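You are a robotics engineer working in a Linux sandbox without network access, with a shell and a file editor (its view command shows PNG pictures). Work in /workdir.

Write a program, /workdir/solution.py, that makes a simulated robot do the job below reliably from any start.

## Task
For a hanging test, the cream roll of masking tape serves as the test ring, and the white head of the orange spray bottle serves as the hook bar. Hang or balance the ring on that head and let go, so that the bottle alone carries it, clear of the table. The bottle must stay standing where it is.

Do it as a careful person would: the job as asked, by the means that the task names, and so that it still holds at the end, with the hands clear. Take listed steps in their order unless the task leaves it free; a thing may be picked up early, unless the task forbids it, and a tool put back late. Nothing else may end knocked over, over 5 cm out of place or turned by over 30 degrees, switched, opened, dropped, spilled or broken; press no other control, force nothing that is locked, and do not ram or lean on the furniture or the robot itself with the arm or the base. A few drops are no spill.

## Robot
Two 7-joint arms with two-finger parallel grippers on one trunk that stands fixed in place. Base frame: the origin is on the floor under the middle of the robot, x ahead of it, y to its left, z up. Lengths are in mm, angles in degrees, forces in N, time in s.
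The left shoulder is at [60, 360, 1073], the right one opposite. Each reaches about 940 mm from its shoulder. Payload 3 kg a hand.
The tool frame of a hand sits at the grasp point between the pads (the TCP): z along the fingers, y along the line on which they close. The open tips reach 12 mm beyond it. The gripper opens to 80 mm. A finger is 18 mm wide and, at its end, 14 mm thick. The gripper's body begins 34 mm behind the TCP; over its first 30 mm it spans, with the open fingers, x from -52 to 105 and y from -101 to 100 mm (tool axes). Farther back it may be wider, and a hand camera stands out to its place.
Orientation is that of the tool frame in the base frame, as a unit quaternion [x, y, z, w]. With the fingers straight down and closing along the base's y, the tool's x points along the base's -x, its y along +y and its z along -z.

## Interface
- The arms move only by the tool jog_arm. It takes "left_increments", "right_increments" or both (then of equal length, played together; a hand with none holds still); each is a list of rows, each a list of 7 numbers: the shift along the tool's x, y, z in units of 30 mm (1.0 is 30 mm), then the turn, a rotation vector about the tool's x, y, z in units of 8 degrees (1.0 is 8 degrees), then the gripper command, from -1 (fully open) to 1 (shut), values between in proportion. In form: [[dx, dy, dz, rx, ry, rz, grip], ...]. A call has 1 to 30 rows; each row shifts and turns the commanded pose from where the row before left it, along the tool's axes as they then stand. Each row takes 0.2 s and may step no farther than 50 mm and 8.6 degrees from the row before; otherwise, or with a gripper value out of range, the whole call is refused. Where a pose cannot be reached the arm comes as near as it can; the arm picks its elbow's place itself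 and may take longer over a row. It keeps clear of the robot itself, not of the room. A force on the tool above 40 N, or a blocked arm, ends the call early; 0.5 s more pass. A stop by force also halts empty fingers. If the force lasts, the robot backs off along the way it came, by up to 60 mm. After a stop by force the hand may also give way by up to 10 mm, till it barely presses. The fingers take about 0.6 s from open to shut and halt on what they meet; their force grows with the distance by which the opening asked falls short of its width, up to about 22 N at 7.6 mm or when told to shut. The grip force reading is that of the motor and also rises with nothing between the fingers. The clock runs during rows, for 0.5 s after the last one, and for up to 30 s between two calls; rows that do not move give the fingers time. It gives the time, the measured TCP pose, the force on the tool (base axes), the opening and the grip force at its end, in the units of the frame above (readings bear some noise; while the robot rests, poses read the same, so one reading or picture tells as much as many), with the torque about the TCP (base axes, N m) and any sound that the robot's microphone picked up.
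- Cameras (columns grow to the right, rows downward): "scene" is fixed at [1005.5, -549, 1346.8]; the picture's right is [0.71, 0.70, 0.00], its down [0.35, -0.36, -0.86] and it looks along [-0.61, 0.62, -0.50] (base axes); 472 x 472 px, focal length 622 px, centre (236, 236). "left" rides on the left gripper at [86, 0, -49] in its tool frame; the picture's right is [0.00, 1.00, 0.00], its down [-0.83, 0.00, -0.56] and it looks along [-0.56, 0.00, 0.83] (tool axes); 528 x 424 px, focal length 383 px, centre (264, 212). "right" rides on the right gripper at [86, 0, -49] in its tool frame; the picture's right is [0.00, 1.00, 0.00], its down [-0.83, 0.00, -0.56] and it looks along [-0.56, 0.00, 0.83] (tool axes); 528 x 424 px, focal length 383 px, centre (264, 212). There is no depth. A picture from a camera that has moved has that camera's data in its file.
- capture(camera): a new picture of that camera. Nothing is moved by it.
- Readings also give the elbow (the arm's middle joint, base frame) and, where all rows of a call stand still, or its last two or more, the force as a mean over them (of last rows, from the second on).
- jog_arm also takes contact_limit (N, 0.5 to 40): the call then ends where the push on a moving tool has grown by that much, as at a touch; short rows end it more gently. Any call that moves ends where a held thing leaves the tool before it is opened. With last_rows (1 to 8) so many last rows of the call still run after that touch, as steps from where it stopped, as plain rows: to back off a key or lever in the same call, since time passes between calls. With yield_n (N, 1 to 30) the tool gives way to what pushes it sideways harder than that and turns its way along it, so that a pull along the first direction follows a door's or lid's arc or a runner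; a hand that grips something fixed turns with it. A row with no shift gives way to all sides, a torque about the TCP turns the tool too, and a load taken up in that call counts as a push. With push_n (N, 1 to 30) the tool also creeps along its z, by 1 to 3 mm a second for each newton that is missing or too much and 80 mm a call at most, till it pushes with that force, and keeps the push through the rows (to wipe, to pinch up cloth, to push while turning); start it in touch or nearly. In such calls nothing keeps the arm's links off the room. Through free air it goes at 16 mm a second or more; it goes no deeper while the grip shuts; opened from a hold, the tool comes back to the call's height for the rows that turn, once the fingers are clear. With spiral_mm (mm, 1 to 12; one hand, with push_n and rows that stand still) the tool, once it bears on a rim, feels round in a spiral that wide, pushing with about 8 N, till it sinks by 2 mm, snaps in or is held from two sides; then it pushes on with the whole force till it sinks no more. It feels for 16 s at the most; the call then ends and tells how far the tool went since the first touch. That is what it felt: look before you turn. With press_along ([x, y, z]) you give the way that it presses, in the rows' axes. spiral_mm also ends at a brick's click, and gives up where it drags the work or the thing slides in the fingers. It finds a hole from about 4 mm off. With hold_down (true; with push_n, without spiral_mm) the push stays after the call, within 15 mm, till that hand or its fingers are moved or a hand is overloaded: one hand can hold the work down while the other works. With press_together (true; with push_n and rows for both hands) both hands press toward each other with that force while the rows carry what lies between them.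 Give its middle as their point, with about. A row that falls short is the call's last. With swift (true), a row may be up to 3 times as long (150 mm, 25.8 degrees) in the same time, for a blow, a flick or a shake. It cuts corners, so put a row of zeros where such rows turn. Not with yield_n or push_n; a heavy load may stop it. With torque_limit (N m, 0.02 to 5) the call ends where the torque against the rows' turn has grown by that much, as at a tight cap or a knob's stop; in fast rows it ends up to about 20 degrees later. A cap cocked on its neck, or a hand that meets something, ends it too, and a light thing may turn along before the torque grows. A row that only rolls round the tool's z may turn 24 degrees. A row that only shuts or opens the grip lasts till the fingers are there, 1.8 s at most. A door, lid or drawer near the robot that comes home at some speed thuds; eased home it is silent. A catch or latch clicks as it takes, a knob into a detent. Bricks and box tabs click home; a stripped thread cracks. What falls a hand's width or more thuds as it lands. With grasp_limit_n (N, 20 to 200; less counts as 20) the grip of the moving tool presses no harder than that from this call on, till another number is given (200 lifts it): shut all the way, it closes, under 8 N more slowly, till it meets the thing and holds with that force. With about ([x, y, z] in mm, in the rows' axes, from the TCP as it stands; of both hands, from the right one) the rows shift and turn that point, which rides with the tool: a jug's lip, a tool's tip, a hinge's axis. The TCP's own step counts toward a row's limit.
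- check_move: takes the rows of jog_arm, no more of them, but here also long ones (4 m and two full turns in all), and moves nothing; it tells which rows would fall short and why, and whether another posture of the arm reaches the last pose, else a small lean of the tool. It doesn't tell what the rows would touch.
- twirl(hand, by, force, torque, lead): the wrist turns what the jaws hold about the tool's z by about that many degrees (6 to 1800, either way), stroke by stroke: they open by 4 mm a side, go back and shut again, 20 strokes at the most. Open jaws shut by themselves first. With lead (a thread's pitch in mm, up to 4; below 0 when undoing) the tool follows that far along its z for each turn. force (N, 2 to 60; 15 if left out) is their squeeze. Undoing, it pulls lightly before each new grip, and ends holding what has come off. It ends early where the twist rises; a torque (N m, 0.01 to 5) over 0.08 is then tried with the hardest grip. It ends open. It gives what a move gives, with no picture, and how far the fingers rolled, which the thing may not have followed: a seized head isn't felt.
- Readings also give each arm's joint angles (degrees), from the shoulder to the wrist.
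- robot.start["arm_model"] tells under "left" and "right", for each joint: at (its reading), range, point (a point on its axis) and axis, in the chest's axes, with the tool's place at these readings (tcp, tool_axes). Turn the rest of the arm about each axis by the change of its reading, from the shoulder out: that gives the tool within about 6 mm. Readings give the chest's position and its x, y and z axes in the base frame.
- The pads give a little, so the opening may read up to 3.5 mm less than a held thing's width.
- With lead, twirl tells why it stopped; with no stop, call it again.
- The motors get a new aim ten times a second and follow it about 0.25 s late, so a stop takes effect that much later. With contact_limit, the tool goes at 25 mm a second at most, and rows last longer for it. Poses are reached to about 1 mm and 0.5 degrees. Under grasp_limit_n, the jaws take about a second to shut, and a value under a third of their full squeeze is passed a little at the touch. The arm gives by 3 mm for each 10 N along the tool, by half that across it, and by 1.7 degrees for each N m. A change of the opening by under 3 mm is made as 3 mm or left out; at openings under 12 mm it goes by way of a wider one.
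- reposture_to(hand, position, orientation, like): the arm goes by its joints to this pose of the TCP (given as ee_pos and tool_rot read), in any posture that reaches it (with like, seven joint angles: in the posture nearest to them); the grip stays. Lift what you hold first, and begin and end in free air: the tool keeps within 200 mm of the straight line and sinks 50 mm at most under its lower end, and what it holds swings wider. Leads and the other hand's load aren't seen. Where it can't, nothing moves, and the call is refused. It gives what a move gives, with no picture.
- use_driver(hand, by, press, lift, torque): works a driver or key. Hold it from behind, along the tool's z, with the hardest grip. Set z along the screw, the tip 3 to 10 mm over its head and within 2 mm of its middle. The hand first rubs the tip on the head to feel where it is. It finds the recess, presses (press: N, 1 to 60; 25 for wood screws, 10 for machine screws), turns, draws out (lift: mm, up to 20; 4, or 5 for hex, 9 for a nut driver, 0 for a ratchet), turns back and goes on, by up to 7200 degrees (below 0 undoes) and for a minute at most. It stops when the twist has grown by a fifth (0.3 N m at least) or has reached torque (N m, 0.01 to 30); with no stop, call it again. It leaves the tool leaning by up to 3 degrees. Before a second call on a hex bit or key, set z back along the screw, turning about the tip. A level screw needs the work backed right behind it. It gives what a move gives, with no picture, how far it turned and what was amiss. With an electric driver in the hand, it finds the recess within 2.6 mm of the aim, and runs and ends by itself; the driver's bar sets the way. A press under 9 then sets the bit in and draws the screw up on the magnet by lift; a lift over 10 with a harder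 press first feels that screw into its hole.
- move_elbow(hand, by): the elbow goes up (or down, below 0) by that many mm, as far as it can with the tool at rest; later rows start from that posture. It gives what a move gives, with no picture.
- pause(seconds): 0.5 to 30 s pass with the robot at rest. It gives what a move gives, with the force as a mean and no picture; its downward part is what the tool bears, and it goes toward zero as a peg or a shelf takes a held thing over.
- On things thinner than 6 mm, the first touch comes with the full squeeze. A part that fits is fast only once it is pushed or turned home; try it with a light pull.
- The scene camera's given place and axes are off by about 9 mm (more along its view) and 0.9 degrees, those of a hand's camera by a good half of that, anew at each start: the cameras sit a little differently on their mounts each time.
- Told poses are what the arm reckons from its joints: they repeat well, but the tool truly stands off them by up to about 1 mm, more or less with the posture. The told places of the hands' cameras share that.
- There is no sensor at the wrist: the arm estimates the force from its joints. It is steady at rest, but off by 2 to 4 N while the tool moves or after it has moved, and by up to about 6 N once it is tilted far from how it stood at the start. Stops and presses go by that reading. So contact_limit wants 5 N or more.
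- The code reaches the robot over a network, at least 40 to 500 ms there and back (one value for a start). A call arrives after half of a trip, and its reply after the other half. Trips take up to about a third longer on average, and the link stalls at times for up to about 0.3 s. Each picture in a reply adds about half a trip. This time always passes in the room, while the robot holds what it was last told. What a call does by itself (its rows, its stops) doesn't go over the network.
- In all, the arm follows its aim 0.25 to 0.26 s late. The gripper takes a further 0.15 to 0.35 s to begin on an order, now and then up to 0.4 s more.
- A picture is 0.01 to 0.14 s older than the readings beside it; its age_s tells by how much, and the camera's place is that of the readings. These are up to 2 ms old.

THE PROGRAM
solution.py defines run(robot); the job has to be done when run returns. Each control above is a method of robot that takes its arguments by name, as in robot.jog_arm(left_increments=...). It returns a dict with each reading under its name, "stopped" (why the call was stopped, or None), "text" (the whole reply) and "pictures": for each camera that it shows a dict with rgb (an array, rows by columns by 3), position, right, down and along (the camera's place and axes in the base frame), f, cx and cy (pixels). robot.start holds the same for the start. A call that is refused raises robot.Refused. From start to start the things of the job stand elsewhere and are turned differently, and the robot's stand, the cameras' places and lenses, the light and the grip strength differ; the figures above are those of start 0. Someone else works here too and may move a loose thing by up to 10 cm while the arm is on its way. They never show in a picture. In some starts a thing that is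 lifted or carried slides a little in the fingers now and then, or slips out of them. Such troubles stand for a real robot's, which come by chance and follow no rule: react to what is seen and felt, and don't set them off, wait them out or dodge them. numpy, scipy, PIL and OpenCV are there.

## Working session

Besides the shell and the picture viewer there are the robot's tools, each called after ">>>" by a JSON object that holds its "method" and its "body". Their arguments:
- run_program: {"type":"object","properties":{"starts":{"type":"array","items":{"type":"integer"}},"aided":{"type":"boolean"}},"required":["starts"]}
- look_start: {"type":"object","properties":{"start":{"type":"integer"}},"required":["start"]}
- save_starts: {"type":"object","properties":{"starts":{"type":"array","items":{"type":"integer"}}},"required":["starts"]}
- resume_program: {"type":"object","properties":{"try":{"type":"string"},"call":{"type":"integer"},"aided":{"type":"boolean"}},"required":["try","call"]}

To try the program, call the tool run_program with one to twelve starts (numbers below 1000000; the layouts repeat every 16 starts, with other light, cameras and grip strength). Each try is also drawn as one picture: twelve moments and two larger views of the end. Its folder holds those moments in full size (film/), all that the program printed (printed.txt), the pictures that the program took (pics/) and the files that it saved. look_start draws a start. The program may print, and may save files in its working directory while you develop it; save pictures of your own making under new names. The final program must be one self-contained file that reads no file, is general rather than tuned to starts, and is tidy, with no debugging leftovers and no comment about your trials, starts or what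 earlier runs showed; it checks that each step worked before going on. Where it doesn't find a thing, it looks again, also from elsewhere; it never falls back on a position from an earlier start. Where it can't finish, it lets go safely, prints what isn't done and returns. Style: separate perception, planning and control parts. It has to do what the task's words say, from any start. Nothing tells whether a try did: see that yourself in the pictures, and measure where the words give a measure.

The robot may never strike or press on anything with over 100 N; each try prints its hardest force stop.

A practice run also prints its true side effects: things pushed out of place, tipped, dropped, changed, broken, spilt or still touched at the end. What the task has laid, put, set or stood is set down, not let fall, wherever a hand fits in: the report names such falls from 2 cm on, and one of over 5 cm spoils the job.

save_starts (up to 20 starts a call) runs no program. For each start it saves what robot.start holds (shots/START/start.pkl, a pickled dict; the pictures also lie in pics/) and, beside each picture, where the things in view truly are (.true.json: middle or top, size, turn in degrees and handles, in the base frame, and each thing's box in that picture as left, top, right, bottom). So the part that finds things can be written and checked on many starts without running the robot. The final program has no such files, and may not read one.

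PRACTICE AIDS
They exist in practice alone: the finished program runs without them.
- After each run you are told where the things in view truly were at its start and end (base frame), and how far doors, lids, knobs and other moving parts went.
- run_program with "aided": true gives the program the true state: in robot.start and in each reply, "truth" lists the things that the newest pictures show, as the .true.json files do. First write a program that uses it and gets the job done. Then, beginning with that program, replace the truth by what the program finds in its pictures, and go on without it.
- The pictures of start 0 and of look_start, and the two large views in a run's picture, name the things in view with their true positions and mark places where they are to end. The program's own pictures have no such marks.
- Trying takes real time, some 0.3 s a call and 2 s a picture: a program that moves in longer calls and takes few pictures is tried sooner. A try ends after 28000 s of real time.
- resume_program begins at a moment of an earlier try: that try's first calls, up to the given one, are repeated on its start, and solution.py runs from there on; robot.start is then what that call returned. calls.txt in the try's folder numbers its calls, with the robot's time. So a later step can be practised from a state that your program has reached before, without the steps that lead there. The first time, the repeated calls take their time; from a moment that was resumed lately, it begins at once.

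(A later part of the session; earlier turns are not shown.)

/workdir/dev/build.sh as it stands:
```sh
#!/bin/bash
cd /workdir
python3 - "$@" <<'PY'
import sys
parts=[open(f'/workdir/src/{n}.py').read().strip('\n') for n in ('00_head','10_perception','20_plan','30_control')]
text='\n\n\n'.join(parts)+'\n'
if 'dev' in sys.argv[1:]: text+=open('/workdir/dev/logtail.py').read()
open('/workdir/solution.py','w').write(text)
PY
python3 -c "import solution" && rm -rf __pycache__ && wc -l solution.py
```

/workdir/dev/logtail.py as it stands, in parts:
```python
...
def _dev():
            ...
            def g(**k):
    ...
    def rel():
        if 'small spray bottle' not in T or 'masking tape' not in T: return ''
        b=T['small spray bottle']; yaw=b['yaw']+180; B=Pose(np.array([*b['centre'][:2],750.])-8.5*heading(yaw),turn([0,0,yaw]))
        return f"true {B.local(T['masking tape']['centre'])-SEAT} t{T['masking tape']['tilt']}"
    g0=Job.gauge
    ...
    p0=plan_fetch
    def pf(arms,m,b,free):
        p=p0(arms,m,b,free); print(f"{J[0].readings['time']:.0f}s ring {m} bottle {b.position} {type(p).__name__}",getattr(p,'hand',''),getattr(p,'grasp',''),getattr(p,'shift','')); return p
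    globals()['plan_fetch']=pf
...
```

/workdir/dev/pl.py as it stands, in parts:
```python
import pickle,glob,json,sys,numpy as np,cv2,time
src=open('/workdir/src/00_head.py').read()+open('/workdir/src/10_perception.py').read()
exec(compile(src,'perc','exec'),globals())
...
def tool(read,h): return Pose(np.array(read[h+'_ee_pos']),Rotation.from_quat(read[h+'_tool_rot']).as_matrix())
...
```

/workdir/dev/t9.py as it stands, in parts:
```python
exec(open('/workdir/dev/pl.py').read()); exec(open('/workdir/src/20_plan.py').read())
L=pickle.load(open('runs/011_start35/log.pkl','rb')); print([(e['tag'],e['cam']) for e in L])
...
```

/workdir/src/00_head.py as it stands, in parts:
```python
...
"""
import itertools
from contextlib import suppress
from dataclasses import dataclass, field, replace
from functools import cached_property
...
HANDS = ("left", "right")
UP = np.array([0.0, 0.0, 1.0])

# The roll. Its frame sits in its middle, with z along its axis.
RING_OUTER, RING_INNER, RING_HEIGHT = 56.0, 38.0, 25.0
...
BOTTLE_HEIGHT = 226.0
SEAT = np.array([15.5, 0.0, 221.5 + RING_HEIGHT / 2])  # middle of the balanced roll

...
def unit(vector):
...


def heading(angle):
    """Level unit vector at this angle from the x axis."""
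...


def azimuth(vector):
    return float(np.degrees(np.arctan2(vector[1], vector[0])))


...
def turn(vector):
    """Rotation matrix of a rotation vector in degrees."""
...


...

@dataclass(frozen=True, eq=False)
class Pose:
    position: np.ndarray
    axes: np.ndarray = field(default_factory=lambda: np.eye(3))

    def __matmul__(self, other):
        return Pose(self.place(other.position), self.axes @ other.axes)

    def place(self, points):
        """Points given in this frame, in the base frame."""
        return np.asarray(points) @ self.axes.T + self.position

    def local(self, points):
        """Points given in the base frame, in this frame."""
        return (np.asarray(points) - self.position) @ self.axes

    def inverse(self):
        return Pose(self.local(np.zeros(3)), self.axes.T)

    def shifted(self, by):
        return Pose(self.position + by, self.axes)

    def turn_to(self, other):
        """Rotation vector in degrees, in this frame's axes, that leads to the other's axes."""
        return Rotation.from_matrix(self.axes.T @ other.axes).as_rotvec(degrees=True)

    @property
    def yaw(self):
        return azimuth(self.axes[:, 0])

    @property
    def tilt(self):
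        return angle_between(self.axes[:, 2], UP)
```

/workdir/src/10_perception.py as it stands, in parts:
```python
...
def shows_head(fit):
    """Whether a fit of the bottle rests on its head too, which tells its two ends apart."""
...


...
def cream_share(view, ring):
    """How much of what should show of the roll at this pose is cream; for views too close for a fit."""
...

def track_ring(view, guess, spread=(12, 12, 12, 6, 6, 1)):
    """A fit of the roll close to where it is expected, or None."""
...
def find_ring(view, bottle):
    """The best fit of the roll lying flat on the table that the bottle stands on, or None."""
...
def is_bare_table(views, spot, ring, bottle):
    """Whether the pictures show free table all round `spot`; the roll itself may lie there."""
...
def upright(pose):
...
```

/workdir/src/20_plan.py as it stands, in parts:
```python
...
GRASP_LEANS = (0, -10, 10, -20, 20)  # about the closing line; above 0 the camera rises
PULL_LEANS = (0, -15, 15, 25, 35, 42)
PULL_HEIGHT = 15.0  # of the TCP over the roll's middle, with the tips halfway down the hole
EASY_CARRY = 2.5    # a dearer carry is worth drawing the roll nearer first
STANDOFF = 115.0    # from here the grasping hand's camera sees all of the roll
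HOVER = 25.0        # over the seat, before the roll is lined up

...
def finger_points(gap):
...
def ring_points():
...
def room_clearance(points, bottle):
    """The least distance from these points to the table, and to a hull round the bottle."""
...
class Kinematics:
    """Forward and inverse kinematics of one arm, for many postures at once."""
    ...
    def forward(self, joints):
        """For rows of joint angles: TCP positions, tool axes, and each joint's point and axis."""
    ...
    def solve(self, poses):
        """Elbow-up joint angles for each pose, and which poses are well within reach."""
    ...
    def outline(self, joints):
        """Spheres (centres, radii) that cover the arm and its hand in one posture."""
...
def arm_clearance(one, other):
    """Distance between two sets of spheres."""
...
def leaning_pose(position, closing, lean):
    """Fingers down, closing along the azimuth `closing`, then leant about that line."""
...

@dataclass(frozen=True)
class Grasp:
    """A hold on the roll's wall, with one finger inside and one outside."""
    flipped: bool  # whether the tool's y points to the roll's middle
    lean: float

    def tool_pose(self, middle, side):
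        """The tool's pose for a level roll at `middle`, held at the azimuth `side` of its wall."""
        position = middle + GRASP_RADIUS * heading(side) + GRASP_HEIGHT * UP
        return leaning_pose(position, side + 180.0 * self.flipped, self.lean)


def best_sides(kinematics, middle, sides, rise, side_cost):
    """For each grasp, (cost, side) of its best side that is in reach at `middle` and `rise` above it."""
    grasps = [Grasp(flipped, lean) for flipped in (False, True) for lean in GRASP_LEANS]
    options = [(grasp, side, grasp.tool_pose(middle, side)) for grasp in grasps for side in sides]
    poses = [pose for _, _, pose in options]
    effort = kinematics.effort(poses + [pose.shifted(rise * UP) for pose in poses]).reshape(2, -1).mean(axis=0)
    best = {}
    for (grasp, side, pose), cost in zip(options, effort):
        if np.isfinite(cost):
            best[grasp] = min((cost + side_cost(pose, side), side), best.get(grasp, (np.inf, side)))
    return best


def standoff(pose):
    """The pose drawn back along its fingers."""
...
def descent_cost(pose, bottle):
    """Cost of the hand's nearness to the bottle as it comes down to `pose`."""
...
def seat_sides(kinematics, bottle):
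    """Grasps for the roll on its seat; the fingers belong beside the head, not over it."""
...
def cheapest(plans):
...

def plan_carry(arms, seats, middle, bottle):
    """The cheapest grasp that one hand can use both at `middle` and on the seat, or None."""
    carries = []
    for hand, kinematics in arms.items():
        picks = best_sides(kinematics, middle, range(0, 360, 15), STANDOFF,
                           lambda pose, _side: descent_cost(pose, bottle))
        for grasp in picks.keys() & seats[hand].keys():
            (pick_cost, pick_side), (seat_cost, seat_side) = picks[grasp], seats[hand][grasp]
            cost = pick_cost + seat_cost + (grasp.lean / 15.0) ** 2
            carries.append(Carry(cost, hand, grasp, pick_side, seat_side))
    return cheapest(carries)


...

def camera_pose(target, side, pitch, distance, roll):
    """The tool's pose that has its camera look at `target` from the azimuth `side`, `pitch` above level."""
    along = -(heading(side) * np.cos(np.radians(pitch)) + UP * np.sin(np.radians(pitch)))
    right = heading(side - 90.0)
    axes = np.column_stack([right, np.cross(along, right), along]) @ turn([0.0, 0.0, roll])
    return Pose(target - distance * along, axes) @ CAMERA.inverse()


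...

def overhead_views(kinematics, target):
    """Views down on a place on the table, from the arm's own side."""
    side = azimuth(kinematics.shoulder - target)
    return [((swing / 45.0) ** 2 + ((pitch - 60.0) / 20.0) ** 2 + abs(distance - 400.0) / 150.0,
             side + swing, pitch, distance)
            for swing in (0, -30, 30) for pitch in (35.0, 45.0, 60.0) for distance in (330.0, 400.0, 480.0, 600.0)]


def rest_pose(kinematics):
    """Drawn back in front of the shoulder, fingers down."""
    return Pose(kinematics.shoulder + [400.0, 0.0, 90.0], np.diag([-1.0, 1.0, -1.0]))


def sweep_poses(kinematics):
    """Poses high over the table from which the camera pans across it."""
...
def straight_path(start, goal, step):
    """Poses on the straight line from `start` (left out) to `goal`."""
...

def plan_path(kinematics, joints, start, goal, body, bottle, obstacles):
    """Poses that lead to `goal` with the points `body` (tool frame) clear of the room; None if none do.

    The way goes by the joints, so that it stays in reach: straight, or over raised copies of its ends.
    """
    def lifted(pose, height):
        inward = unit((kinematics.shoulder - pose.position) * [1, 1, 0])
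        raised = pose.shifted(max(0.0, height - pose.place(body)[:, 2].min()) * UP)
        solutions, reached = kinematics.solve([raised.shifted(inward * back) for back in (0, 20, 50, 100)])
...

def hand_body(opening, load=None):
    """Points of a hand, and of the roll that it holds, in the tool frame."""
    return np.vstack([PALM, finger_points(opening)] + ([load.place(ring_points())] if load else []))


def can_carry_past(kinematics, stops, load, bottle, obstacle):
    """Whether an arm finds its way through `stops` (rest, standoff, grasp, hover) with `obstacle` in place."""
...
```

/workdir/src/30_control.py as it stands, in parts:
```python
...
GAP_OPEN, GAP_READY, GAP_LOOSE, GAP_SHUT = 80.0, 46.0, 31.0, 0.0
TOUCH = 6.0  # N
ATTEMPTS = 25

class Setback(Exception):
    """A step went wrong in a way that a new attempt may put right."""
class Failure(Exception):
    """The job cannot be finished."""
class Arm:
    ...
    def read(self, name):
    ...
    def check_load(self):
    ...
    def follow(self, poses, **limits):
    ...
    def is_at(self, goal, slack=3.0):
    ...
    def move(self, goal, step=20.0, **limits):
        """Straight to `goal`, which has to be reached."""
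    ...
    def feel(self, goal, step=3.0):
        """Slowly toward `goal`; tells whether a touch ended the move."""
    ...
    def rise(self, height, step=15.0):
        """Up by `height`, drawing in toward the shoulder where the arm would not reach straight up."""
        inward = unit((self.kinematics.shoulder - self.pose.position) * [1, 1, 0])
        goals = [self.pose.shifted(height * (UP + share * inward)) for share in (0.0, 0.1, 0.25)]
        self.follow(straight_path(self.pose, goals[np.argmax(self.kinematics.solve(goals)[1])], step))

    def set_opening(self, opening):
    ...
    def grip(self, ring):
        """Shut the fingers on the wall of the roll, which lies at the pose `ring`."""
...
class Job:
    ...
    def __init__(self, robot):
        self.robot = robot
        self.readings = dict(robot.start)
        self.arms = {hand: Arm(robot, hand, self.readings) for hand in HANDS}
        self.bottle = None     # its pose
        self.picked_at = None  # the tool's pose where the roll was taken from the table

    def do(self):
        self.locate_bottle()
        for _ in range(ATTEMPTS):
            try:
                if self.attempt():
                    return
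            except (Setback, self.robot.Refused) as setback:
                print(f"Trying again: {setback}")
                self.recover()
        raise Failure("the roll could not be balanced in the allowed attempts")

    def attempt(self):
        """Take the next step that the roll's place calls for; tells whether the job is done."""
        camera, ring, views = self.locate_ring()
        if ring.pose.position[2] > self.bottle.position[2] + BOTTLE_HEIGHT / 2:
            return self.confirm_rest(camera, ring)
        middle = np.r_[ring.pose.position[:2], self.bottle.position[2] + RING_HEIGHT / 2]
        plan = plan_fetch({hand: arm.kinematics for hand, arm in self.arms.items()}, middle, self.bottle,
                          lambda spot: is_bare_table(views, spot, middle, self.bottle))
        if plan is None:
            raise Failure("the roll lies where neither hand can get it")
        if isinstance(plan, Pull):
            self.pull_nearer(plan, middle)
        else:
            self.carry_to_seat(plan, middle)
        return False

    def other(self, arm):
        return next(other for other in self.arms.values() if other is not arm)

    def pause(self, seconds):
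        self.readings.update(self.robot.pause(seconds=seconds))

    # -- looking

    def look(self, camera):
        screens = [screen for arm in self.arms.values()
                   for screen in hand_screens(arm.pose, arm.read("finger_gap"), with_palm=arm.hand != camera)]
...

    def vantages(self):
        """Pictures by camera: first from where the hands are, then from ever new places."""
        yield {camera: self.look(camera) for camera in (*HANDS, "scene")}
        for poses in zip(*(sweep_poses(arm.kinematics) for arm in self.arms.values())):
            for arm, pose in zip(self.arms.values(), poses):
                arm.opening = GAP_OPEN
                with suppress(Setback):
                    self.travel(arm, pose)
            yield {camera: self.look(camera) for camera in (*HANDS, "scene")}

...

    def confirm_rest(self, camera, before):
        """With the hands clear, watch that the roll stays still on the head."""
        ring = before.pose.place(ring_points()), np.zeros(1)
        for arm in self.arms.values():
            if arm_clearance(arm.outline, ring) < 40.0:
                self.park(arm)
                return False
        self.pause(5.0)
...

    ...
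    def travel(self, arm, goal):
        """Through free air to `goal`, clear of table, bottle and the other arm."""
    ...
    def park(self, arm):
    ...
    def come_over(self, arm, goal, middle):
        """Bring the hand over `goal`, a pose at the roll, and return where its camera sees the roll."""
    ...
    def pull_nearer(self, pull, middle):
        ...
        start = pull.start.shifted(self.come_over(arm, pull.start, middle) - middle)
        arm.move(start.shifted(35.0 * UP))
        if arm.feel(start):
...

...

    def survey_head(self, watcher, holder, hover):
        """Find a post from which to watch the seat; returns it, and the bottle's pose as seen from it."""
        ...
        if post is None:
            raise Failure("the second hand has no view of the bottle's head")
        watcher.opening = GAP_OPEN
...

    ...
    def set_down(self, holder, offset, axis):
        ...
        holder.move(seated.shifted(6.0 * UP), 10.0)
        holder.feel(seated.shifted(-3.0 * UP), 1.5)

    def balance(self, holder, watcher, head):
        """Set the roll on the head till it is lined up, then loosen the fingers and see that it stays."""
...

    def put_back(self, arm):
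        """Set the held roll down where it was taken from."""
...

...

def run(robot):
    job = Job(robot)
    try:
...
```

View /workdir/start0/pics/000_scene.png

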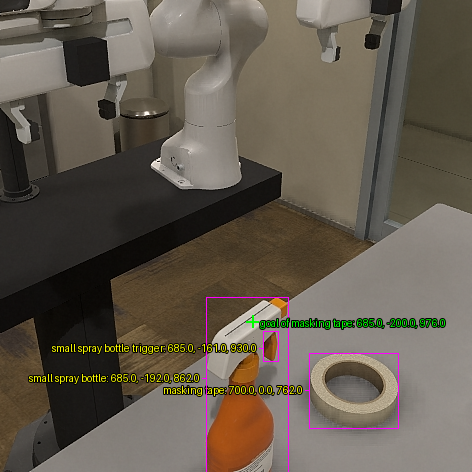

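```bash
cd /workdir && cp -r src dev/src_v1 && python3 - <<'EOF'
import re
def sub(path, old, new):
    s=open(path).read(); assert s.count(old)==1,(path,old,s.count(old)); open(path,'w').write(s.replace(old,new))
H,P,C='src/00_head.py','src/20_plan.py','src/30_control.py'
sub(H,"import itertools\n","import itertools\nfrom collections import Counter\n")

sub(P,'''PULL_LEANS = (0, -15, 15, 25, 35, 42)
PULL_HEIGHT = 15.0  # of the TCP over the roll's middle, with the tips halfway down the hole
EASY_CARRY = 2.5    # a dearer carry is worth drawing the roll nearer first
''','''EASY_CARRY = 2.5    # a dearer carry is worth drawing the roll nearer first
RETRY_COST = 0.3    # added each time that a hold is used, so that a bad one is not repeated for ever
''')

sub(P,'''def best_sides(kinematics''','''@dataclass(frozen=True)
class Hook:
    """Shut fingers set into the roll's hole, or on top of its near wall where the hole is out of reach."""
    inset: float  # from the roll's middle toward the shoulder
    facing: float
    lean: float

    @property
    def on_wall(self):
        return self.inset > RING_INNER

    def tool_pose(self, middle, shoulder):
        """The tool's pose with the tips halfway down the hole, or touching the wall's top."""
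        pose = leaning_pose(middle + self.inset * level_toward(middle, shoulder), self.facing, self.lean)
        tips = middle[2] + self.on_wall * RING_HEIGHT / 2
        return pose.shifted((tips - pose.place(finger_points(0.0))[:, 2].min()) * UP)


HOOKS = [Hook(inset, facing, lean) for facing in range(0, 360, 20)
         for inset, leans in ((8.0, (0, -15, 15, 25, 35)), (19.0, (0, -15, 15, 25, 35, 42)), (47.0, (45, 57)))
         for lean in leans]


def best_sides(kinematics''')

sub(P,'''def plan_carry(arms, seats, middle, bottle):''','''def plan_carry(arms, seats, middle, bottle, used):''')
sub(P,'''            cost = pick_cost + seat_cost + (grasp.lean / 15.0) ** 2
''','''            cost = pick_cost + seat_cost + (grasp.lean / 15.0) ** 2 + RETRY_COST * used[hand, grasp]
''')
s=open(P).read()
a=s.index('@dataclass(frozen=True, eq=False)\nclass Pull'); b=s.index('def camera_pose')
s=s[:a]+'''@dataclass(frozen=True, eq=False)
class Pull:
    """How one hand draws the roll over the table: from the tool's pose `start`, by `shift`."""
    cost: float
    hand: str
    hook: Hook
    start: Pose
    shift: np.ndarray


def plan_pull(arms, middle, spot, bottle, used):
    """The cheapest way to draw the roll from `middle` to `spot`, or None."""
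    rooms = [room_clearance(place + ring_points(), bottle)[1] for place in np.linspace(middle, spot, 12)]
    if min(rooms[1:]) < min(rooms[0], 25.0):
        return None
    end = spot + (RING_INNER - 16.0) * unit(spot - middle)
    pulls = []
    for hand, kinematics in arms.items():
        starts = [hook.tool_pose(middle, kinematics.shoulder) for hook in HOOKS]
        shifts = [(end - start.position) * LEVEL for start in starts]
        efforts = kinematics.effort(starts + list(map(Pose.shifted, starts, shifts))).reshape(2, -1).max(axis=0)
        for hook, start, shift, effort in zip(HOOKS, starts, shifts, efforts):
            if np.isfinite(effort):
                nearness = max(descent_cost(start.shifted(share * shift), bottle) for share in np.linspace(0, 1, 4))
                cost = effort + nearness + hook.inset / 20.0 + (hook.lean / 40.0) ** 2 + RETRY_COST * used[hand, hook]
                pulls.append(Pull(cost, hand, hook, start, shift))
    return cheapest(pulls)


def plan_fetch(arms, middle, bottle, is_free, used):
    """A Carry where one hand can do it at ease, else a Pull to a free spot from which one can, else None."""
    seats = {hand: seat_sides(kinematics, bottle) for hand, kinematics in arms.items()}
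    best = plan_carry(arms, seats, middle, bottle, used)
    least = best.cost if best else np.inf
    if least < EASY_CARRY:
        return best
    inward = azimuth(np.mean([kinematics.shoulder for kinematics in arms.values()], axis=0) - middle)
    for swings, distance in itertools.product(((0, 35, -35, 75, -75), (115, -115, 180)), (70.0, 120.0, 180.0, 260.0)):
        for spot in filter(is_free, (middle + distance * heading(inward + swing) for swing in swings)):
            carry = plan_carry(arms, seats, spot, bottle, used)
            cost = carry.cost + 1.0 + distance / 200.0 if carry else np.inf
            pull = plan_pull(arms, middle, spot, bottle, used) if cost < least else None
            if pull:
                best, least = pull, cost
        if least < EASY_CARRY + 1.0 + distance / 200.0:
            break
    return best


'''+s[b:]
a=s.index('def overhead_views'); b=s.index('def rest_pose'); s=s[:a]+s[b:]
a=s.index('def plan_path'); b=s.index('def hand_body')
s=s[:a]+'''def ways_out(kinematics, pose, body, bottle):
    """Runs of postures that lead from `pose` to above the bottle: none, straight up, or first away from it."""
    def raised(pose, margin):
        height = bottle.position[2] + BOTTLE_HEIGHT + margin - pose.place(body)[:, 2].min()
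        inward = level_toward(pose.position, kinematics.shoulder)
        return [pose.shifted(max(0.0, height) * UP + back * inward) for back in (0, 20, 50, 100)]

    def first_in_reach(poses):
        solutions, reached = kinematics.solve(poses)
        return list(solutions[reached][:1])

    aside = pose.shifted(60.0 * level_toward(bottle.position, pose.position))
    return [[], first_in_reach(raised(pose, 45.0)), first_in_reach(raised(pose, 110.0)),
            first_in_reach([aside]) + first_in_reach(raised(aside, 45.0))]


def joint_sweep(kinematics, stops):
    """Postures on straight lines through `stops` (the first left out), each at most a jog row from the last."""
    pieces = []
    for first, second in zip(stops, stops[1:]):
        position, frame, _, _ = kinematics.forward(np.linspace(first, second, 13))
        spin = np.degrees(Rotation.from_matrix(frame[:-1].transpose(0, 2, 1) @ frame[1:]).magnitude())
        count = 12 * max(np.linalg.norm(np.diff(position, axis=0), axis=1).max() / 30.0, spin.max() / 7.0)
        pieces.append(np.linspace(first, second, int(count) + 2)[1:])
    return np.vstack(pieces)


def plan_path(kinematics, joints, start, goal, body, bottle, obstacles):
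    """Poses that lead to `goal` with the points `body` (tool frame) clear of the room; None if none do.

    The way goes by the joints, so that it stays in reach.
    """
    def clearances(pose):
        return np.array(room_clearance(pose.place(body), bottle))

    needed = np.minimum(30.0, np.minimum(clearances(start), clearances(goal)) - 4.0)
    last, rest = kinematics.solve([goal, rest_pose(kinematics)])[0]
    early, late = (ways_out(kinematics, pose, body, bottle) for pose in (start, goal))
    pairs = sorted(itertools.product(range(len(early)), range(len(late))), key=max)
    for between, (out, back) in itertools.product(([], [rest]), pairs):
        postures = joint_sweep(kinematics, [np.array(joints), *early[out], *between, *late[back][::-1], last])
        poses = [Pose(*pair) for pair in zip(*kinematics.forward(postures)[:2])]
        if (all(np.all(clearances(pose) >= needed) for pose in poses)
                and all(arm_clearance(kinematics.outline(posture), other) > 20.0
                        for posture in postures for other in obstacles)):
            return poses[:-1] + [goal]
    return None


'''+s[b:]
open(P,'w').write(s)

sub(H,"UP = np.array([0.0, 0.0, 1.0])\n","UP = np.array([0.0, 0.0, 1.0])\nLEVEL = 1.0 - UP\n")
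sub(H,'''def azimuth(vector):''','''def level_toward(origin, target):
    return unit((target - origin) * LEVEL)


def azimuth(vector):''')
sub(H,"dataclass, field, replace","dataclass, field")

sub(C,"        inward = unit((self.kinematics.shoulder - self.pose.position) * [1, 1, 0])\n","        inward = level_toward(self.pose.position, self.kinematics.shoulder)\n")
s=open(C).read()
a=s.index('        self.bottle = None     # its pose'); b=s.index('    def other(self')
s=s[:a]+'''        self.bottle = None     # its pose
        self.views = []        # pictures of the table so far
        self.used = Counter()  # how often each hand has used each hold
        self.picked_at = None  # the tool's pose where the roll was taken from the table

    def do(self):
        self.locate_bottle()
        for _ in range(ATTEMPTS):
            try:
                if self.attempt():
                    return
            except (Setback, self.robot.Refused) as setback:
                print(f"Trying again: {setback}")
                self.recover()
        raise Failure("the roll could not be balanced in the allowed attempts")

    def attempt(self):
        """Take the next step that the roll's place calls for; tells whether the job is done."""
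        trouble = "the roll was not found on the table"
        for camera, ring in self.ring_sightings():
            if ring.pose.position[2] > self.bottle.position[2] + BOTTLE_HEIGHT / 2:
                return self.confirm_rest(camera, ring)
            if self.fetch(np.r_[ring.pose.position[:2], self.bottle.position[2] + RING_HEIGHT / 2]):
                return False
            trouble = "the roll lies where neither hand can get it"
        raise Failure(trouble)

    def fetch(self, middle):
        """Carry the roll from `middle` to its seat, or draw it nearer; tells whether there was a way."""
        plan = plan_fetch({hand: arm.kinematics for hand, arm in self.arms.items()}, middle, self.bottle,
                          lambda spot: is_bare_table(self.views, spot, middle, self.bottle), self.used)
        if isinstance(plan, Pull):
            self.used[plan.hand, plan.hook] += 1
            self.pull_nearer(plan, middle)
        elif isinstance(plan, Carry):
            self.used[plan.hand, plan.grasp] += 1
            self.carry_to_seat(plan, middle)
        return plan is not None

'''+s[b:]
a=s.index('    def vantages(self'); b=s.index('    def confirm_rest')
s=s[:a]+'''    def look_around(self):
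        views = {camera: self.look(camera) for camera in (*HANDS, "scene")}
        self.views += views.values()
        return views

    def vantages(self):
        """Pictures by camera: first from where the hands are, then from ever new places."""
        yield self.look_around()
        for poses in zip(*(sweep_poses(arm.kinematics) for arm in self.arms.values())):
            for arm, pose in zip(self.arms.values(), poses):
                arm.opening = GAP_OPEN
                with suppress(Setback, self.robot.Refused):
                    self.travel(arm, pose)
            yield self.look_around()

    def locate_bottle(self):
        for views in self.vantages():
            fits = [fit for fit in map(find_bottle, views.values()) if fit and shows_head(fit)]
            if fits:
                self.bottle = upright(min(fits, key=lambda fit: fit.vagueness).pose)
                return
        raise Failure("the spray bottle was not found")

    def ring_sightings(self):
        """For each vantage that shows the roll, on the head or on the table: the best camera and its fit."""
        for views in self.vantages():
            fits = {camera: track_ring(view, Pose(self.bottle.place(SEAT))) or find_ring(view, self.bottle)
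                    for camera, view in views.items()}
            seen = [(camera, fit) for camera, fit in fits.items() if fit]
            if seen:
                yield min(seen, key=lambda sighting: sighting[1].vagueness)

'''+s[b:]
a=s.index('        arm.move(start.shifted(35.0 * UP))'); b=s.index('    def survey_head')
s=s[:a]+'''        arm.move(start.shifted(40.0 * UP))
        if not arm.feel(start.shifted(-40.0 * UP)):
            raise Setback("the fingers touched neither the roll nor the table")
        if pull.hook.on_wall:
            limits = {"push_n": DRAG, "press_along": [float(part) for part in -UP @ arm.pose.axes]}
        else:
            arm.rise(8.0)
            limits = {"contact_limit": 15.0}
        stopped = arm.follow(straight_path(arm.pose, arm.pose.shifted(pull.shift), 8.0), **limits)
        if stopped:
            raise Setback(f"drawing the roll nearer was stopped: {stopped}")
        arm.move(arm.pose.shifted(8.0 * (UP - unit(pull.shift))))
        arm.rise(STANDOFF)

    def pick(self, arm, carry, middle):
        """Grasp the roll's wall at a height felt from the table, and lift it a little."""
        arm.opening = GAP_READY
        middle = self.come_over(arm, carry.grasp.tool_pose(middle, carry.pick_side), middle)
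        goal = carry.grasp.tool_pose(middle, carry.pick_side)
        arm.move(goal.shifted(40.0 * UP))
        if not arm.feel(goal.shifted(-35.0 * UP)):
            raise Setback("the fingers did not find the table")
        table = arm.pose.place(finger_points(GAP_READY))[:, 2].min()
        ring = Pose(np.r_[middle[:2], table + RING_HEIGHT / 2])
        self.picked_at = carry.grasp.tool_pose(ring.position, carry.pick_side)
        arm.move(self.picked_at)
        if cream_share(self.look(arm.hand), ring) < 0.45:
            raise Setback("the roll is no longer between the fingers")
        arm.grip(ring)
        self.bottle = self.bottle.shifted((table - self.bottle.position[2]) * UP)
        arm.rise(LIFT)

    def carry_to_seat(self, carry, middle):
        holder = self.arms[carry.hand]
        watcher = self.other(holder)

        def hover():
            return carry.grasp.tool_pose(self.bottle.place(SEAT), carry.seat_side).shifted(HOVER * UP)

        def way_is_clear():
            grasp = carry.grasp.tool_pose(middle, carry.pick_side)
            return can_carry_past(holder.kinematics, [holder.pose, standoff(grasp), grasp.shifted(LIFT * UP), hover()],
                                  grasp.inverse() @ Pose(middle), self.bottle, watcher.outline)

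        post, head = self.survey_head(watcher, holder, hover())
        if not way_is_clear():
            self.park(watcher)
            if not way_is_clear():
                raise Setback("there is no clear way from the roll to the head")
        self.pick(holder, carry, middle)
        self.travel(holder, hover())
        if not watcher.is_at(post):
            self.travel(watcher, post)
        self.balance(holder, watcher, head)
        holder.rise(60.0, 10.0)
        self.park(holder)

'''+s[b:]
a=s.index('    def put_back(self'); b=s.index('def run(robot')
s=s[:a]+'''    def bring_back(self, arm):
        """Take the held roll to above the place that it was taken from."""
        above = self.picked_at.shifted(LIFT * UP)
        if arm.is_at(above, LIFT + 5.0):
            return
        if room_clearance((arm.pose @ arm.load).place(ring_points()), self.bottle)[1] < 20.0:
            arm.rise(30.0)
        there = arm.kinematics.outline(arm.kinematics.solve([above])[0][0])
        if arm_clearance(self.other(arm).outline, there) < 45.0:
            self.park(self.other(arm))
        self.travel(arm, above)

    def lay_down(self, arm):
        """Lower the held roll till it rests, and let go."""
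        arm.feel(arm.pose.shifted((self.picked_at.position[2] - 5.0 - arm.pose.position[2]) * UP))
        arm.set_opening(GAP_READY)

    def lift_clear(self, arm):
        """Free the fingers of whatever they have shut on, and raise them off the table and the bottle."""
        if arm.opening == GAP_SHUT and arm.read("finger_gap") > 5.0:
            arm.set_opening(min(GAP_OPEN, arm.read("finger_gap") + 14.0))
        over_table, off_bottle = room_clearance(arm.pose.place(finger_points(arm.opening)), self.bottle)
        if over_table < 80.0 or off_bottle < 60.0:
            arm.rise(max(60.0, STANDOFF - over_table))

    def recover(self):
        """Let things come to rest, empty the hands and lift them clear."""
        self.pause(1.0)
        for arm in self.arms.values():
            for step in (self.bring_back, self.bring_back, self.lay_down, self.lay_down):
                with suppress(Setback, self.robot.Refused):
                    arm.check_load()
                    if arm.load:
                        step(arm)
            with suppress(Setback, self.robot.Refused):
                self.lift_clear(arm)


'''+s[b:]
s=s.replace('raise Failure("the second hand has no view','raise Setback("the second hand has no view')
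s=s.replace("TOUCH = 6.0  # N\n","TOUCH = 6.0  # N that count as a touch\nDRAG = 8.0   # N on the roll's wall, to draw it along\nLIFT = 45.0  # off the table, before the roll is carried\n")
open(C,'w').write(s)
sub('src/10_perception.py','''    @property
    def distance(self):
        return np.linalg.norm(self.pose.position - self.view.camera.position)
''','''    @property
    def vagueness(self):
        """Grows with the camera's distance and shrinks with the edges found."""
        return np.sum((self.pose.position - self.view.camera.position) ** 2) / len(self.found)
''')
sub('dev/logtail.py','''    def pf(arms,m,b,free):
        p=p0(arms,m,b,free);''','''    def pf(arms,m,b,free,used):
        p=p0(arms,m,b,free,used);''')
sub('dev/logtail.py',"getattr(p,'grasp',''),","getattr(p,'grasp',''),getattr(p,'hook',''),")
EOF
dev/build.sh dev
cat > dev/t7.py <<'EOF'
exec(open('/workdir/dev/pl.py').read()); exec(open('/workdir/src/20_plan.py').read())
d=pickle.load(open('shots/1/start.pkl','rb')); arms={h:Kinematics(d,h) for h in HANDS}
B=Pose(np.array([885,-900,750.]),turn([0,0,90]))
for y in (-100,0,50,100,200):
    out=[]
    for x in range(880,1060,15):
        p=plan_pull(arms,np.array([x,y,762.5]),np.array([x-100,y,762.5]),B,Counter())
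        out.append(f"{x}:"+(f"{p.hook.inset:.0f}/{p.hook.lean}" if p else '-'))
    print(y,*out)
EOF
time python3 dev/t7.py
```

```text
1305 solution.py
-100 880:8/25 895:8/35 910:19/35 925:19/42 940:47/45 955:47/45 970:- 985:- 1000:- 1015:- 1030:- 1045:-
0 880:19/42 895:47/45 910:47/45 925:47/45 940:- 955:- 970:- 985:- 1000:- 1015:- 1030:- 1045:-
50 880:8/35 895:19/35 910:19/42 925:47/45 940:47/45 955:- 970:- 985:- 1000:- 1015:- 1030:- 1045:-
100 880:8/25 895:8/35 910:19/35 925:19/42 940:47/45 955:47/45 970:- 985:- 1000:- 1015:- 1030:- 1045:-
200 880:8/-15 895:8/25 910:8/35 925:19/35 940:19/35 955:47/45 970:47/45 985:47/45 1000:- 1015:- 1030:- 1045:-
real	0m26.862s
user	0m26.999s
sys	0m0.052s
```

```bash
cd /workdir && sed -i 's/(47.0, (45, 57))/(47.0, (35, 47))/' src/20_plan.py && dev/build.sh dev
```

```text
1305 solution.py
```

>>> {"method": "run_program", "body": {"starts": [33,34,35,36,37,38], "aided": true}}

```text
start 33: the program ran to its end; ended at 95 s after 49 calls; force stops 0; side effects: none; picture: runs/012_start33/film.png
truly, at the start (base frame, mm): masking tape middle [900.0, 50.0, 762.0], turned -90.0 degrees; small spray bottle middle [885.0, -142.0, 862.0], turned -90.0 degrees; small spray bottle trigger middle [885.0, -111.0, 930.0], turned to -0.0 degrees (shut 0.0, open 20.0)
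truly, at the end (base frame, mm): masking tape middle [884.0, -132.0, 984.0], turned -85.0 degrees; small spray bottle middle [885.0, -141.0, 862.0], turned -90.0 degrees; small spray bottle trigger middle [885.0, -111.0, 930.0], turned to -0.0 degrees (shut 0.0, open 20.0)
truly, parts that move: small spray bottle trigger turns from 0 (shut) to 20 (open) degrees: -0 at the start, -0 to -0 on the way, -0 at the end; left notepad cover turns from 0 (shut) to 182 (open) degrees: -0 at the start, -0 to -0 on the way, -0 at the end
0s ring [902.9  44.8 757.9] bottle [ 891.2 -140.7  745.4] Pull left  Hook(inset=47.0, facing=260, lean=35) [-97.8 -24.   -0. ]
Trying again: the left hand fell short: out of reach
32s ring [806.8  31.1 757.9] bottle [ 891.2 -140.7  745.4] Carry right Grasp(flipped=False, lean=-20)  
  71s gauge [ 2.   5.8 25. ] tilt [1.1 0.5] true [ 8.  6. 27.] t0
  75s gauge [ 4.2 -0.3  0. ] tilt [1.5 0.7] true [7. 0. 0.] t0
  79s gauge [-0.3  0.3  0. ] tilt [1.5 1.2] true [2. 1. 1.] t1
  80s gauge [0.3 0.1 0. ] tilt [1.1 1. ] true [2. 1. 0.] t0
Done: the roll rests on the bottle's head.
end 94s true [2. 1. 0.] t0

start 34: the program ran to its end; ended at 63 s after 33 calls; force stops 0; side effects: none; picture: runs/012_start34/film.png
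truly, at the start (base frame, mm): masking tape middle [800.0, 150.0, 762.0], turned -90.0 degrees; small spray bottle middle [785.0, -42.0, 862.0], turned -90.0 degrees; small spray bottle trigger middle [785.0, -11.0, 930.0], turned to -0.0 degrees (shut 0.0, open 20.0)
truly, at the end (base frame, mm): masking tape middle [786.0, -43.0, 982.0], turned -112.0 degrees; small spray bottle middle [785.0, -42.0, 862.0], turned -90.0 degrees; small spray bottle trigger middle [785.0, -11.0, 930.0], turned to -0.0 degrees (shut 0.0, open 20.0)
truly, parts that move: small spray bottle trigger turns from 0 (shut) to 20 (open) degrees: -0 at the start, -0 to -0 on the way, -0 at the end
0s ring [805.4 149.5 757.3] bottle [780.  -46.2 744.8] Carry left Grasp(flipped=True, lean=0)  
  44s gauge [-0.3  2.1 25. ] tilt [-1.3 -0.3] true [-1.  2. 25.] t0
  48s gauge [1.  0.3 0. ] tilt [-1.3 -0.1] true [-1.  0.  0.] t0
  49s gauge [-9.4 -1.2  0. ] tilt [-4.   0.2] true [-8. -1. -2.] t4
Done: the roll rests on the bottle's head.
end 63s true [-8. -1. -2.] t4

start 35: the program ran to its end; ended at 116 s after 55 calls; force stops 0; side effects: none; picture: runs/012_start35/film.png
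truly, at the start (base frame, mm): masking tape middle [850.0, 100.0, 762.0], turned -90.0 degrees; small spray bottle middle [835.0, -92.0, 862.0], turned -90.0 degrees; small spray bottle trigger middle [835.0, -61.0, 930.0], turned to -0.0 degrees (shut 0.0, open 20.0)
truly, at the end (base frame, mm): masking tape middle [836.0, -84.0, 984.0], turned -42.0 degrees; small spray bottle middle [835.0, -92.0, 862.0], turned -90.0 degrees; small spray bottle trigger middle [835.0, -61.0, 930.0], turned to -0.0 degrees (shut 0.0, open 20.0)
truly, parts that move: small spray bottle trigger turns from 0 (shut) to 20 (open) degrees: -0 at the start, -0 to -0 on the way, -0 at the end; left notepad cover turns from 0 (shut) to 182 (open) degrees: -0 at the start, -0 to -0 on the way, -0 at the end; right notepad cover turns from 0 (shut) to 182 (open) degrees: -0 at the start, -0 to -0 on the way, -0 at the end
0s ring [853.8 103.3 762.2] bottle [809.3 -97.3 749.7] Carry left Grasp(flipped=True, lean=-20)  
Trying again: there is no clear way from the roll to the head
25s ring [856.1 103.7 762.2] bottle [835.5 -96.3 749.7] Pull left  Hook(inset=8.0, facing=60, lean=-15) [-133.2  -20.8   -0. ]
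55s ring [731.6  78.3 762.2] bottle [835.5 -96.3 749.7] Carry right Grasp(flipped=False, lean=-10)  
  93s gauge [-0.8  2.5 25. ] tilt [ 0.2 -0.1] true [ 3.  2. 27.] t0
  97s gauge [ 1.7 -1.1  0. ] tilt [0.4 0.1] true [ 3. -1.  0.] t0
  101s gauge [-0.  -0.4  0. ] tilt [0.1 0.6] true [1. 0. 0.] t1
  103s gauge [ 0.1 -0.6  0. ] tilt [-0.1 -0.5] true [ 1. -1.  0.] t1
Done: the roll rests on the bottle's head.
end 116s true [ 1. -1.  0.] t1

start 36: the program ran to its end; ended at 48 s after 31 calls; force stops 0; side effects: none; picture: runs/012_start36/film.png
truly, at the start (base frame, mm): masking tape middle [800.0, 150.0, 762.0], turned -90.0 degrees; small spray bottle middle [785.0, -42.0, 862.0], turned -90.0 degrees; small spray bottle trigger middle [785.0, -11.0, 930.0], turned to -0.0 degrees (shut 0.0, open 20.0)
truly, at the end (base frame, mm): masking tape middle [786.0, -38.0, 984.0], turned -126.0 degrees; small spray bottle middle [785.0, -42.0, 862.0], turned -90.0 degrees; small spray bottle trigger middle [785.0, -11.0, 930.0], turned to -0.0 degrees (shut 0.0, open 20.0)
truly, parts that move: small spray bottle trigger turns from 0 (shut) to 20 (open) degrees: -0 at the start, -0 to -0 on the way, -0 at the end
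0s ring [794.4 149.2 761.3] bottle [787.1 -56.1 748.8] Carry left Grasp(flipped=True, lean=-10)  
  30s gauge [ 7.3 -3.9 25. ] tilt [-0.6 -0.1] true [ 6. -4. 26.] t0
  33s gauge [ 0.2 -0.4  0. ] tilt [-0.9  0.4] true [-2. -1.  1.] t0
  35s gauge [-3.8 -0.8  0. ] tilt [-2.4 -0.7] true [-3. -1.  0.] t2
Done: the roll rests on the bottle's head.
end 48s true [-3. -1.  0.] t2

start 37: the program ran to its end; ended at 134 s after 71 calls; force stops 0; side effects: none; picture: runs/012_start37/film.png
truly, at the start (base frame, mm): masking tape middle [750.0, 50.0, 762.0], turned -90.0 degrees; small spray bottle middle [735.0, -142.0, 862.0], turned -90.0 degrees; small spray bottle trigger middle [735.0, -111.0, 930.0], turned to -0.0 degrees (shut 0.0, open 20.0)
truly, at the end (base frame, mm): masking tape middle [735.0, -132.0, 984.0], turned -97.0 degrees; small spray bottle middle [735.0, -141.0, 862.0], turned -90.0 degrees; small spray bottle trigger middle [735.0, -111.0, 930.0], turned to -0.0 degrees (shut 0.0, open 20.0)
truly, parts that move: small spray bottle trigger turns from 0 (shut) to 20 (open) degrees: -0 at the start, -0 to -0 on the way, -0 at the end; left notepad cover turns from 0 (shut) to 182 (open) degrees: -0 at the start, -0 to -0 on the way, -0 at the end
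0s ring [751.5  50.1 760.9] bottle [ 728.1 -147.4  748.4] Carry right Grasp(flipped=False, lean=0)  
Trying again: the roll slipped out of the fingers
36s ring [735.8  42.4 762.3] bottle [ 734.8 -153.7  749.8] Carry right Grasp(flipped=True, lean=0)  
Trying again: the roll slipped out of the fingers
74s ring [754.2  55.  762.3] bottle [ 735.1 -153.2  749.8] Carry right Grasp(flipped=False, lean=0)  
  115s gauge [-2.9  2.2  8.6] tilt [ 3.5 -9.1] true [-4.  3.  5.] t10
  118s gauge [-3.1 -3.4  0. ] tilt [0.2 1.5] true [-1. -3.  1.] t1
  122s gauge [-0.3  0.1  0. ] tilt [0.5 1.7] true [2. 0. 1.] t2
  123s gauge [-0.1 -0.   0. ] tilt [0.4 0.1] true [2. 0. 0.] t0
Done: the roll rests on the bottle's head.
end 134s true [2. 0. 0.] t0

start 38: the program ran to its end; ended at 58 s after 35 calls; force stops 0; side effects: none; picture: runs/012_start38/film.png
truly, at the start (base frame, mm): masking tape middle [750.0, 100.0, 762.0], turned -90.0 degrees; small spray bottle middle [735.0, -92.0, 862.0], turned -90.0 degrees; small spray bottle trigger middle [735.0, -61.0, 930.0], turned to -0.0 degrees (shut 0.0, open 20.0)
truly, at the end (base frame, mm): masking tape middle [734.0, -87.0, 984.0], turned -115.0 degrees; small spray bottle middle [735.0, -92.0, 862.0], turned -90.0 degrees; small spray bottle trigger middle [735.0, -61.0, 930.0], turned to -0.0 degrees (shut 0.0, open 20.0)
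truly, parts that move: small spray bottle trigger turns from 0 (shut) to 20 (open) degrees: -0 at the start, -0 to -0 on the way, -0 at the end
0s ring [750.  101.2 758.8] bottle [ 726.7 -103.6  746.3] Carry left Grasp(flipped=True, lean=0)  
  33s gauge [ 1.1  8.  25. ] tilt [-0.8 -0.4] true [-1.  9. 25.] t0
  37s gauge [ 0.8 -1.   0. ] tilt [-1.7 -0.1] true [-2.  0.  0.] t0
  42s gauge [ 0.6 -0.3  0. ] tilt [-2.1  0.3] true [-1.  1.  0.] t1
  44s gauge [-0.6  0.1  0. ] tilt [-2.5  1. ] true [-2.  1.  0.] t1
Done: the roll rests on the bottle's head.
end 58s true [-2.  1.  0.] t1
```

```bash
cd /workdir && cat runs/012_start33/calls.txt | head -24 && python3 - <<'EOF'
import json,glob
for s in range(16):
    T={}
    for c in ['scene','right','left']:
        for t in json.load(open(f'shots/{s}/pics/000_{c}.true.json'))['things']: T[t['name']]=t
    print(s,{k:(v.get('centre') or v.get('top'),v.get('size')) for k,v in T.items() if 'spray' not in k and 'tape' not in k})
EOF
```

```text
1 0.2 s capture
2 0.4 s capture
3 0.7 s capture
4 4.0 s capture
5 4.3 s capture
6 4.7 s capture
7 11.7 s jog_arm
8 18.4 s jog_arm
9 18.6 s capture
10 20.6 s jog_arm
11 24.3 s jog_arm
12 27.6 s jog_arm
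13 28.4 s jog_arm
14 30.1 s pause
15 32.0 s jog_arm
16 32.2 s capture
17 32.5 s capture
18 32.8 s capture
19 38.5 s jog_arm
20 38.7 s capture
21 44.4 s jog_arm
22 45.5 s jog_arm
23 52.0 s jog_arm
24 52.1 s capture
0 {}
1 {}
2 {}
3 {}
4 {}
5 {}
6 {}
7 {}
8 {}
9 {}
10 {}
11 {}
12 {}
13 {}
14 {}
15 {}
```

View /workdir/runs/012_start33/film.png

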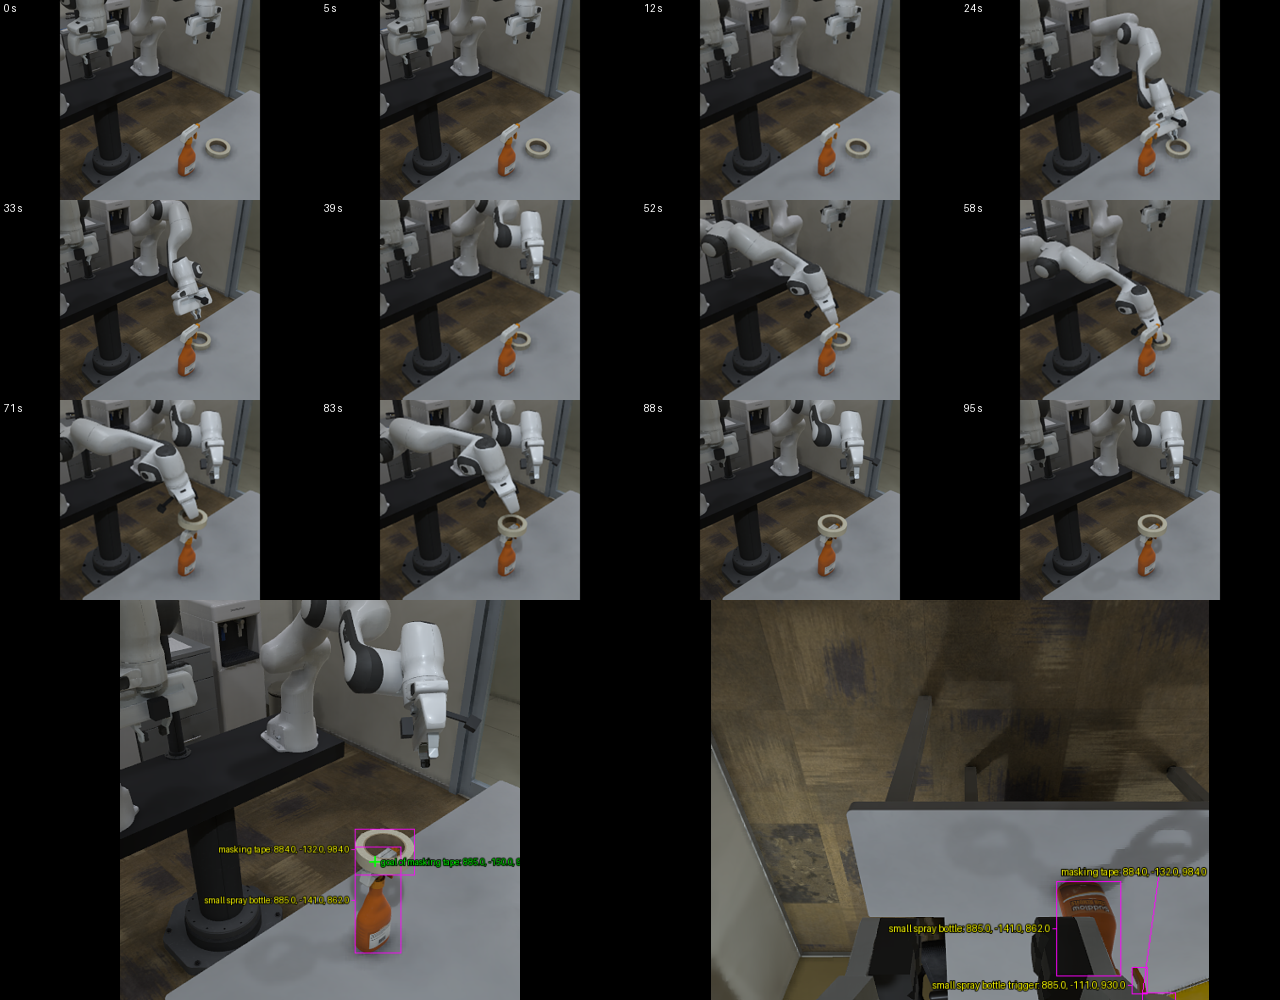

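```bash
cd /workdir && cat > dev/t10.py <<'EOF'
exec(open('/workdir/dev/pl.py').read()); exec(open('/workdir/src/20_plan.py').read())
for r in sorted(glob.glob('runs/01[12]*/log.pkl')):
    L=pickle.load(open(r,'rb')); T=L[-1]['truth']
    print(r,{k:(v.get('centre'),v.get('size')) for k,v in T.items() if 'spray' not in k and 'tape' not in k})
L=pickle.load(open('runs/012_start35/log.pkl','rb'))
for i,e in enumerate(L[:14]): print(i,e['tag'],e['cam'],e['read']['time'],e['read']['left_ee_pos'],e['read']['right_ee_pos'])
d=pickle.load(open('shots/3/start.pkl','rb')); arms={h:Kinematics(d,h) for h in HANDS}
e=L[7]; rd=e['read']
B=Pose(np.array([835.5,-96.3,749.7]),turn([0,0,90])); m=np.array([853.8,103.3,762.2])
seats={h:seat_sides(k,B) for h,k in arms.items()}
c=plan_carry(arms,seats,m,B,Counter()); print(c)
B0=Pose(np.array([809.3,-97.3,749.7]),turn([0,0,90]))
c=plan_carry(arms,{h:seat_sides(k,B0) for h,k in arms.items()},m,B0,Counter()); print(c)
k=arms['left']; g=c.grasp.tool_pose(m,c.pick_side); hov=c.grasp.tool_pose(B.place(SEAT),c.seat_side).shifted(HOVER*UP)
stops=[tool(rd,'left'),standoff(g),g.shifted(45*UP),hov]
print(k.solve(stops))
ob=arms['right'].outline(rd['right_joint angles'])
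print([arm_clearance(k.outline(p),ob) for p in k.solve(stops)[0]])
print(can_carry_past(k,stops,g.inverse()@Pose(m),B,ob))
EOF
python3 dev/t10.py
```

```text
runs/011_start32/log.pkl {'left notepad cover': ([1071.0, 175.0, 755.0], None), 'yellow notepad': ([1070.0, 176.0, 752.0], [210.0, 177.0, 5.0])}
runs/011_start33/log.pkl {'left notepad cover': ([1271.0, 225.0, 755.0], None), 'yellow notepad': ([1315.0, -30.0, 752.0], [210.0, 177.0, 5.0]), 'right notepad cover': ([1316.0, -30.0, 755.0], None)}
runs/011_start34/log.pkl {}
runs/011_start35/log.pkl {}
runs/012_start33/log.pkl {'left notepad cover': ([1271.0, 225.0, 755.0], None), 'yellow notepad': ([1270.0, 226.0, 752.0], [210.0, 177.0, 5.0])}
runs/012_start34/log.pkl {}
runs/012_start35/log.pkl {'left notepad cover': ([1221.0, 275.0, 755.0], None), 'yellow notepad': ([1265.0, 20.0, 752.0], [210.0, 177.0, 5.0]), 'right notepad cover': ([1266.0, 20.0, 755.0], None)}
runs/012_start36/log.pkl {}
runs/012_start37/log.pkl {'left notepad cover': ([1121.0, 225.0, 755.0], None), 'yellow notepad': ([1120.0, 226.0, 752.0], [210.0, 177.0, 5.0])}
runs/012_start38/log.pkl {}
0 look_around left 0.0 [538.6, 206.8, 1130.0] [509.4, -267.4, 1194.7]
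1 look_around right 0.0 [538.6, 206.8, 1130.0] [509.4, -267.4, 1194.7]
2 look_around scene 0.0 [538.6, 206.8, 1130.0] [509.4, -267.4, 1194.7]
3 look_around left 0.0 [538.6, 206.8, 1130.0] [509.4, -267.4, 1194.7]
4 look_around right 0.0 [538.6, 206.8, 1130.0] [509.4, -267.4, 1194.7]
5 look_around scene 0.0 [538.6, 206.8, 1130.0] [509.4, -267.4, 1194.7]
6 survey_head right 18.0 [459.9, 360.0, 1162.9] [790.0, -211.9, 1144.2]
7 look_around left 25.0 [459.9, 359.9, 1162.9] [459.9, -359.3, 1163.6]
8 look_around right 25.0 [459.9, 359.9, 1162.9] [459.9, -359.3, 1163.6]
9 look_around scene 25.0 [459.9, 359.9, 1162.9] [459.9, -359.3, 1163.6]
10 come_over left 38.5 [822.3, 122.8, 885.5] [459.9, -359.3, 1163.8]
11 look_around left 55.3 [715.2, 82.3, 895.3] [460.2, -359.3, 1163.6]
12 look_around right 55.3 [715.2, 82.3, 895.3] [460.2, -359.3, 1163.6]
13 look_around scene 55.3 [715.2, 82.3, 895.3] [460.2, -359.3, 1163.6]
None
Carry(cost=np.float64(2.9396206348345006), hand='left', grasp=Grasp(flipped=True, lean=-20), pick_side=210, seat_side=200.0)
(array([[  0.2, -29. ,  -0.2, 134. ,   0. ,  74.8,  -0.1],
       [ 12.4,  46.8,   5.8,  82. ,  15.7,  37.9, -55.5],
       [ 14.8,  59.4,   5.9,  69.1,  13.8,  37.6, -52.8],
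       [ 27.9,  70.7,   6.8,  34. ,   6.6,  74.5, -41.5]]), array([ True,  True,  True, False]))
[np.float64(506.8657516250295), np.float64(415.196757564161), np.float64(411.93926927560983), np.float64(269.9805375285781)]
False
```

```bash
cd /workdir && python3 - <<'EOF'
def sub(path, old, new):
    s=open(path).read(); assert s.count(old)==1,(path,old,s.count(old)); open(path,'w').write(s.replace(old,new))
C='src/30_control.py'
sub(C,"        arm.move(arm.pose.shifted(8.0 * (UP - unit(pull.shift))))\n","        arm.follow([arm.pose.shifted(8.0 * (UP - unit(pull.shift)))])\n")
sub('src/00_head.py',"SEAT = np.array([15.5, 0.0, 221.5 + RING_HEIGHT / 2])","SEAT = np.array([15.0, 0.0, 223.5 + RING_HEIGHT / 2])")
sub(C,"holder.feel(seated.shifted(-3.0 * UP), 1.5)","holder.feel(seated.shifted(-4.0 * UP), 1.5)")
sub('dev/logtail.py',"-SEAT} t{","-[15,0,234]} t{")
EOF
dev/build.sh dev
```

```text
1305 solution.py
```

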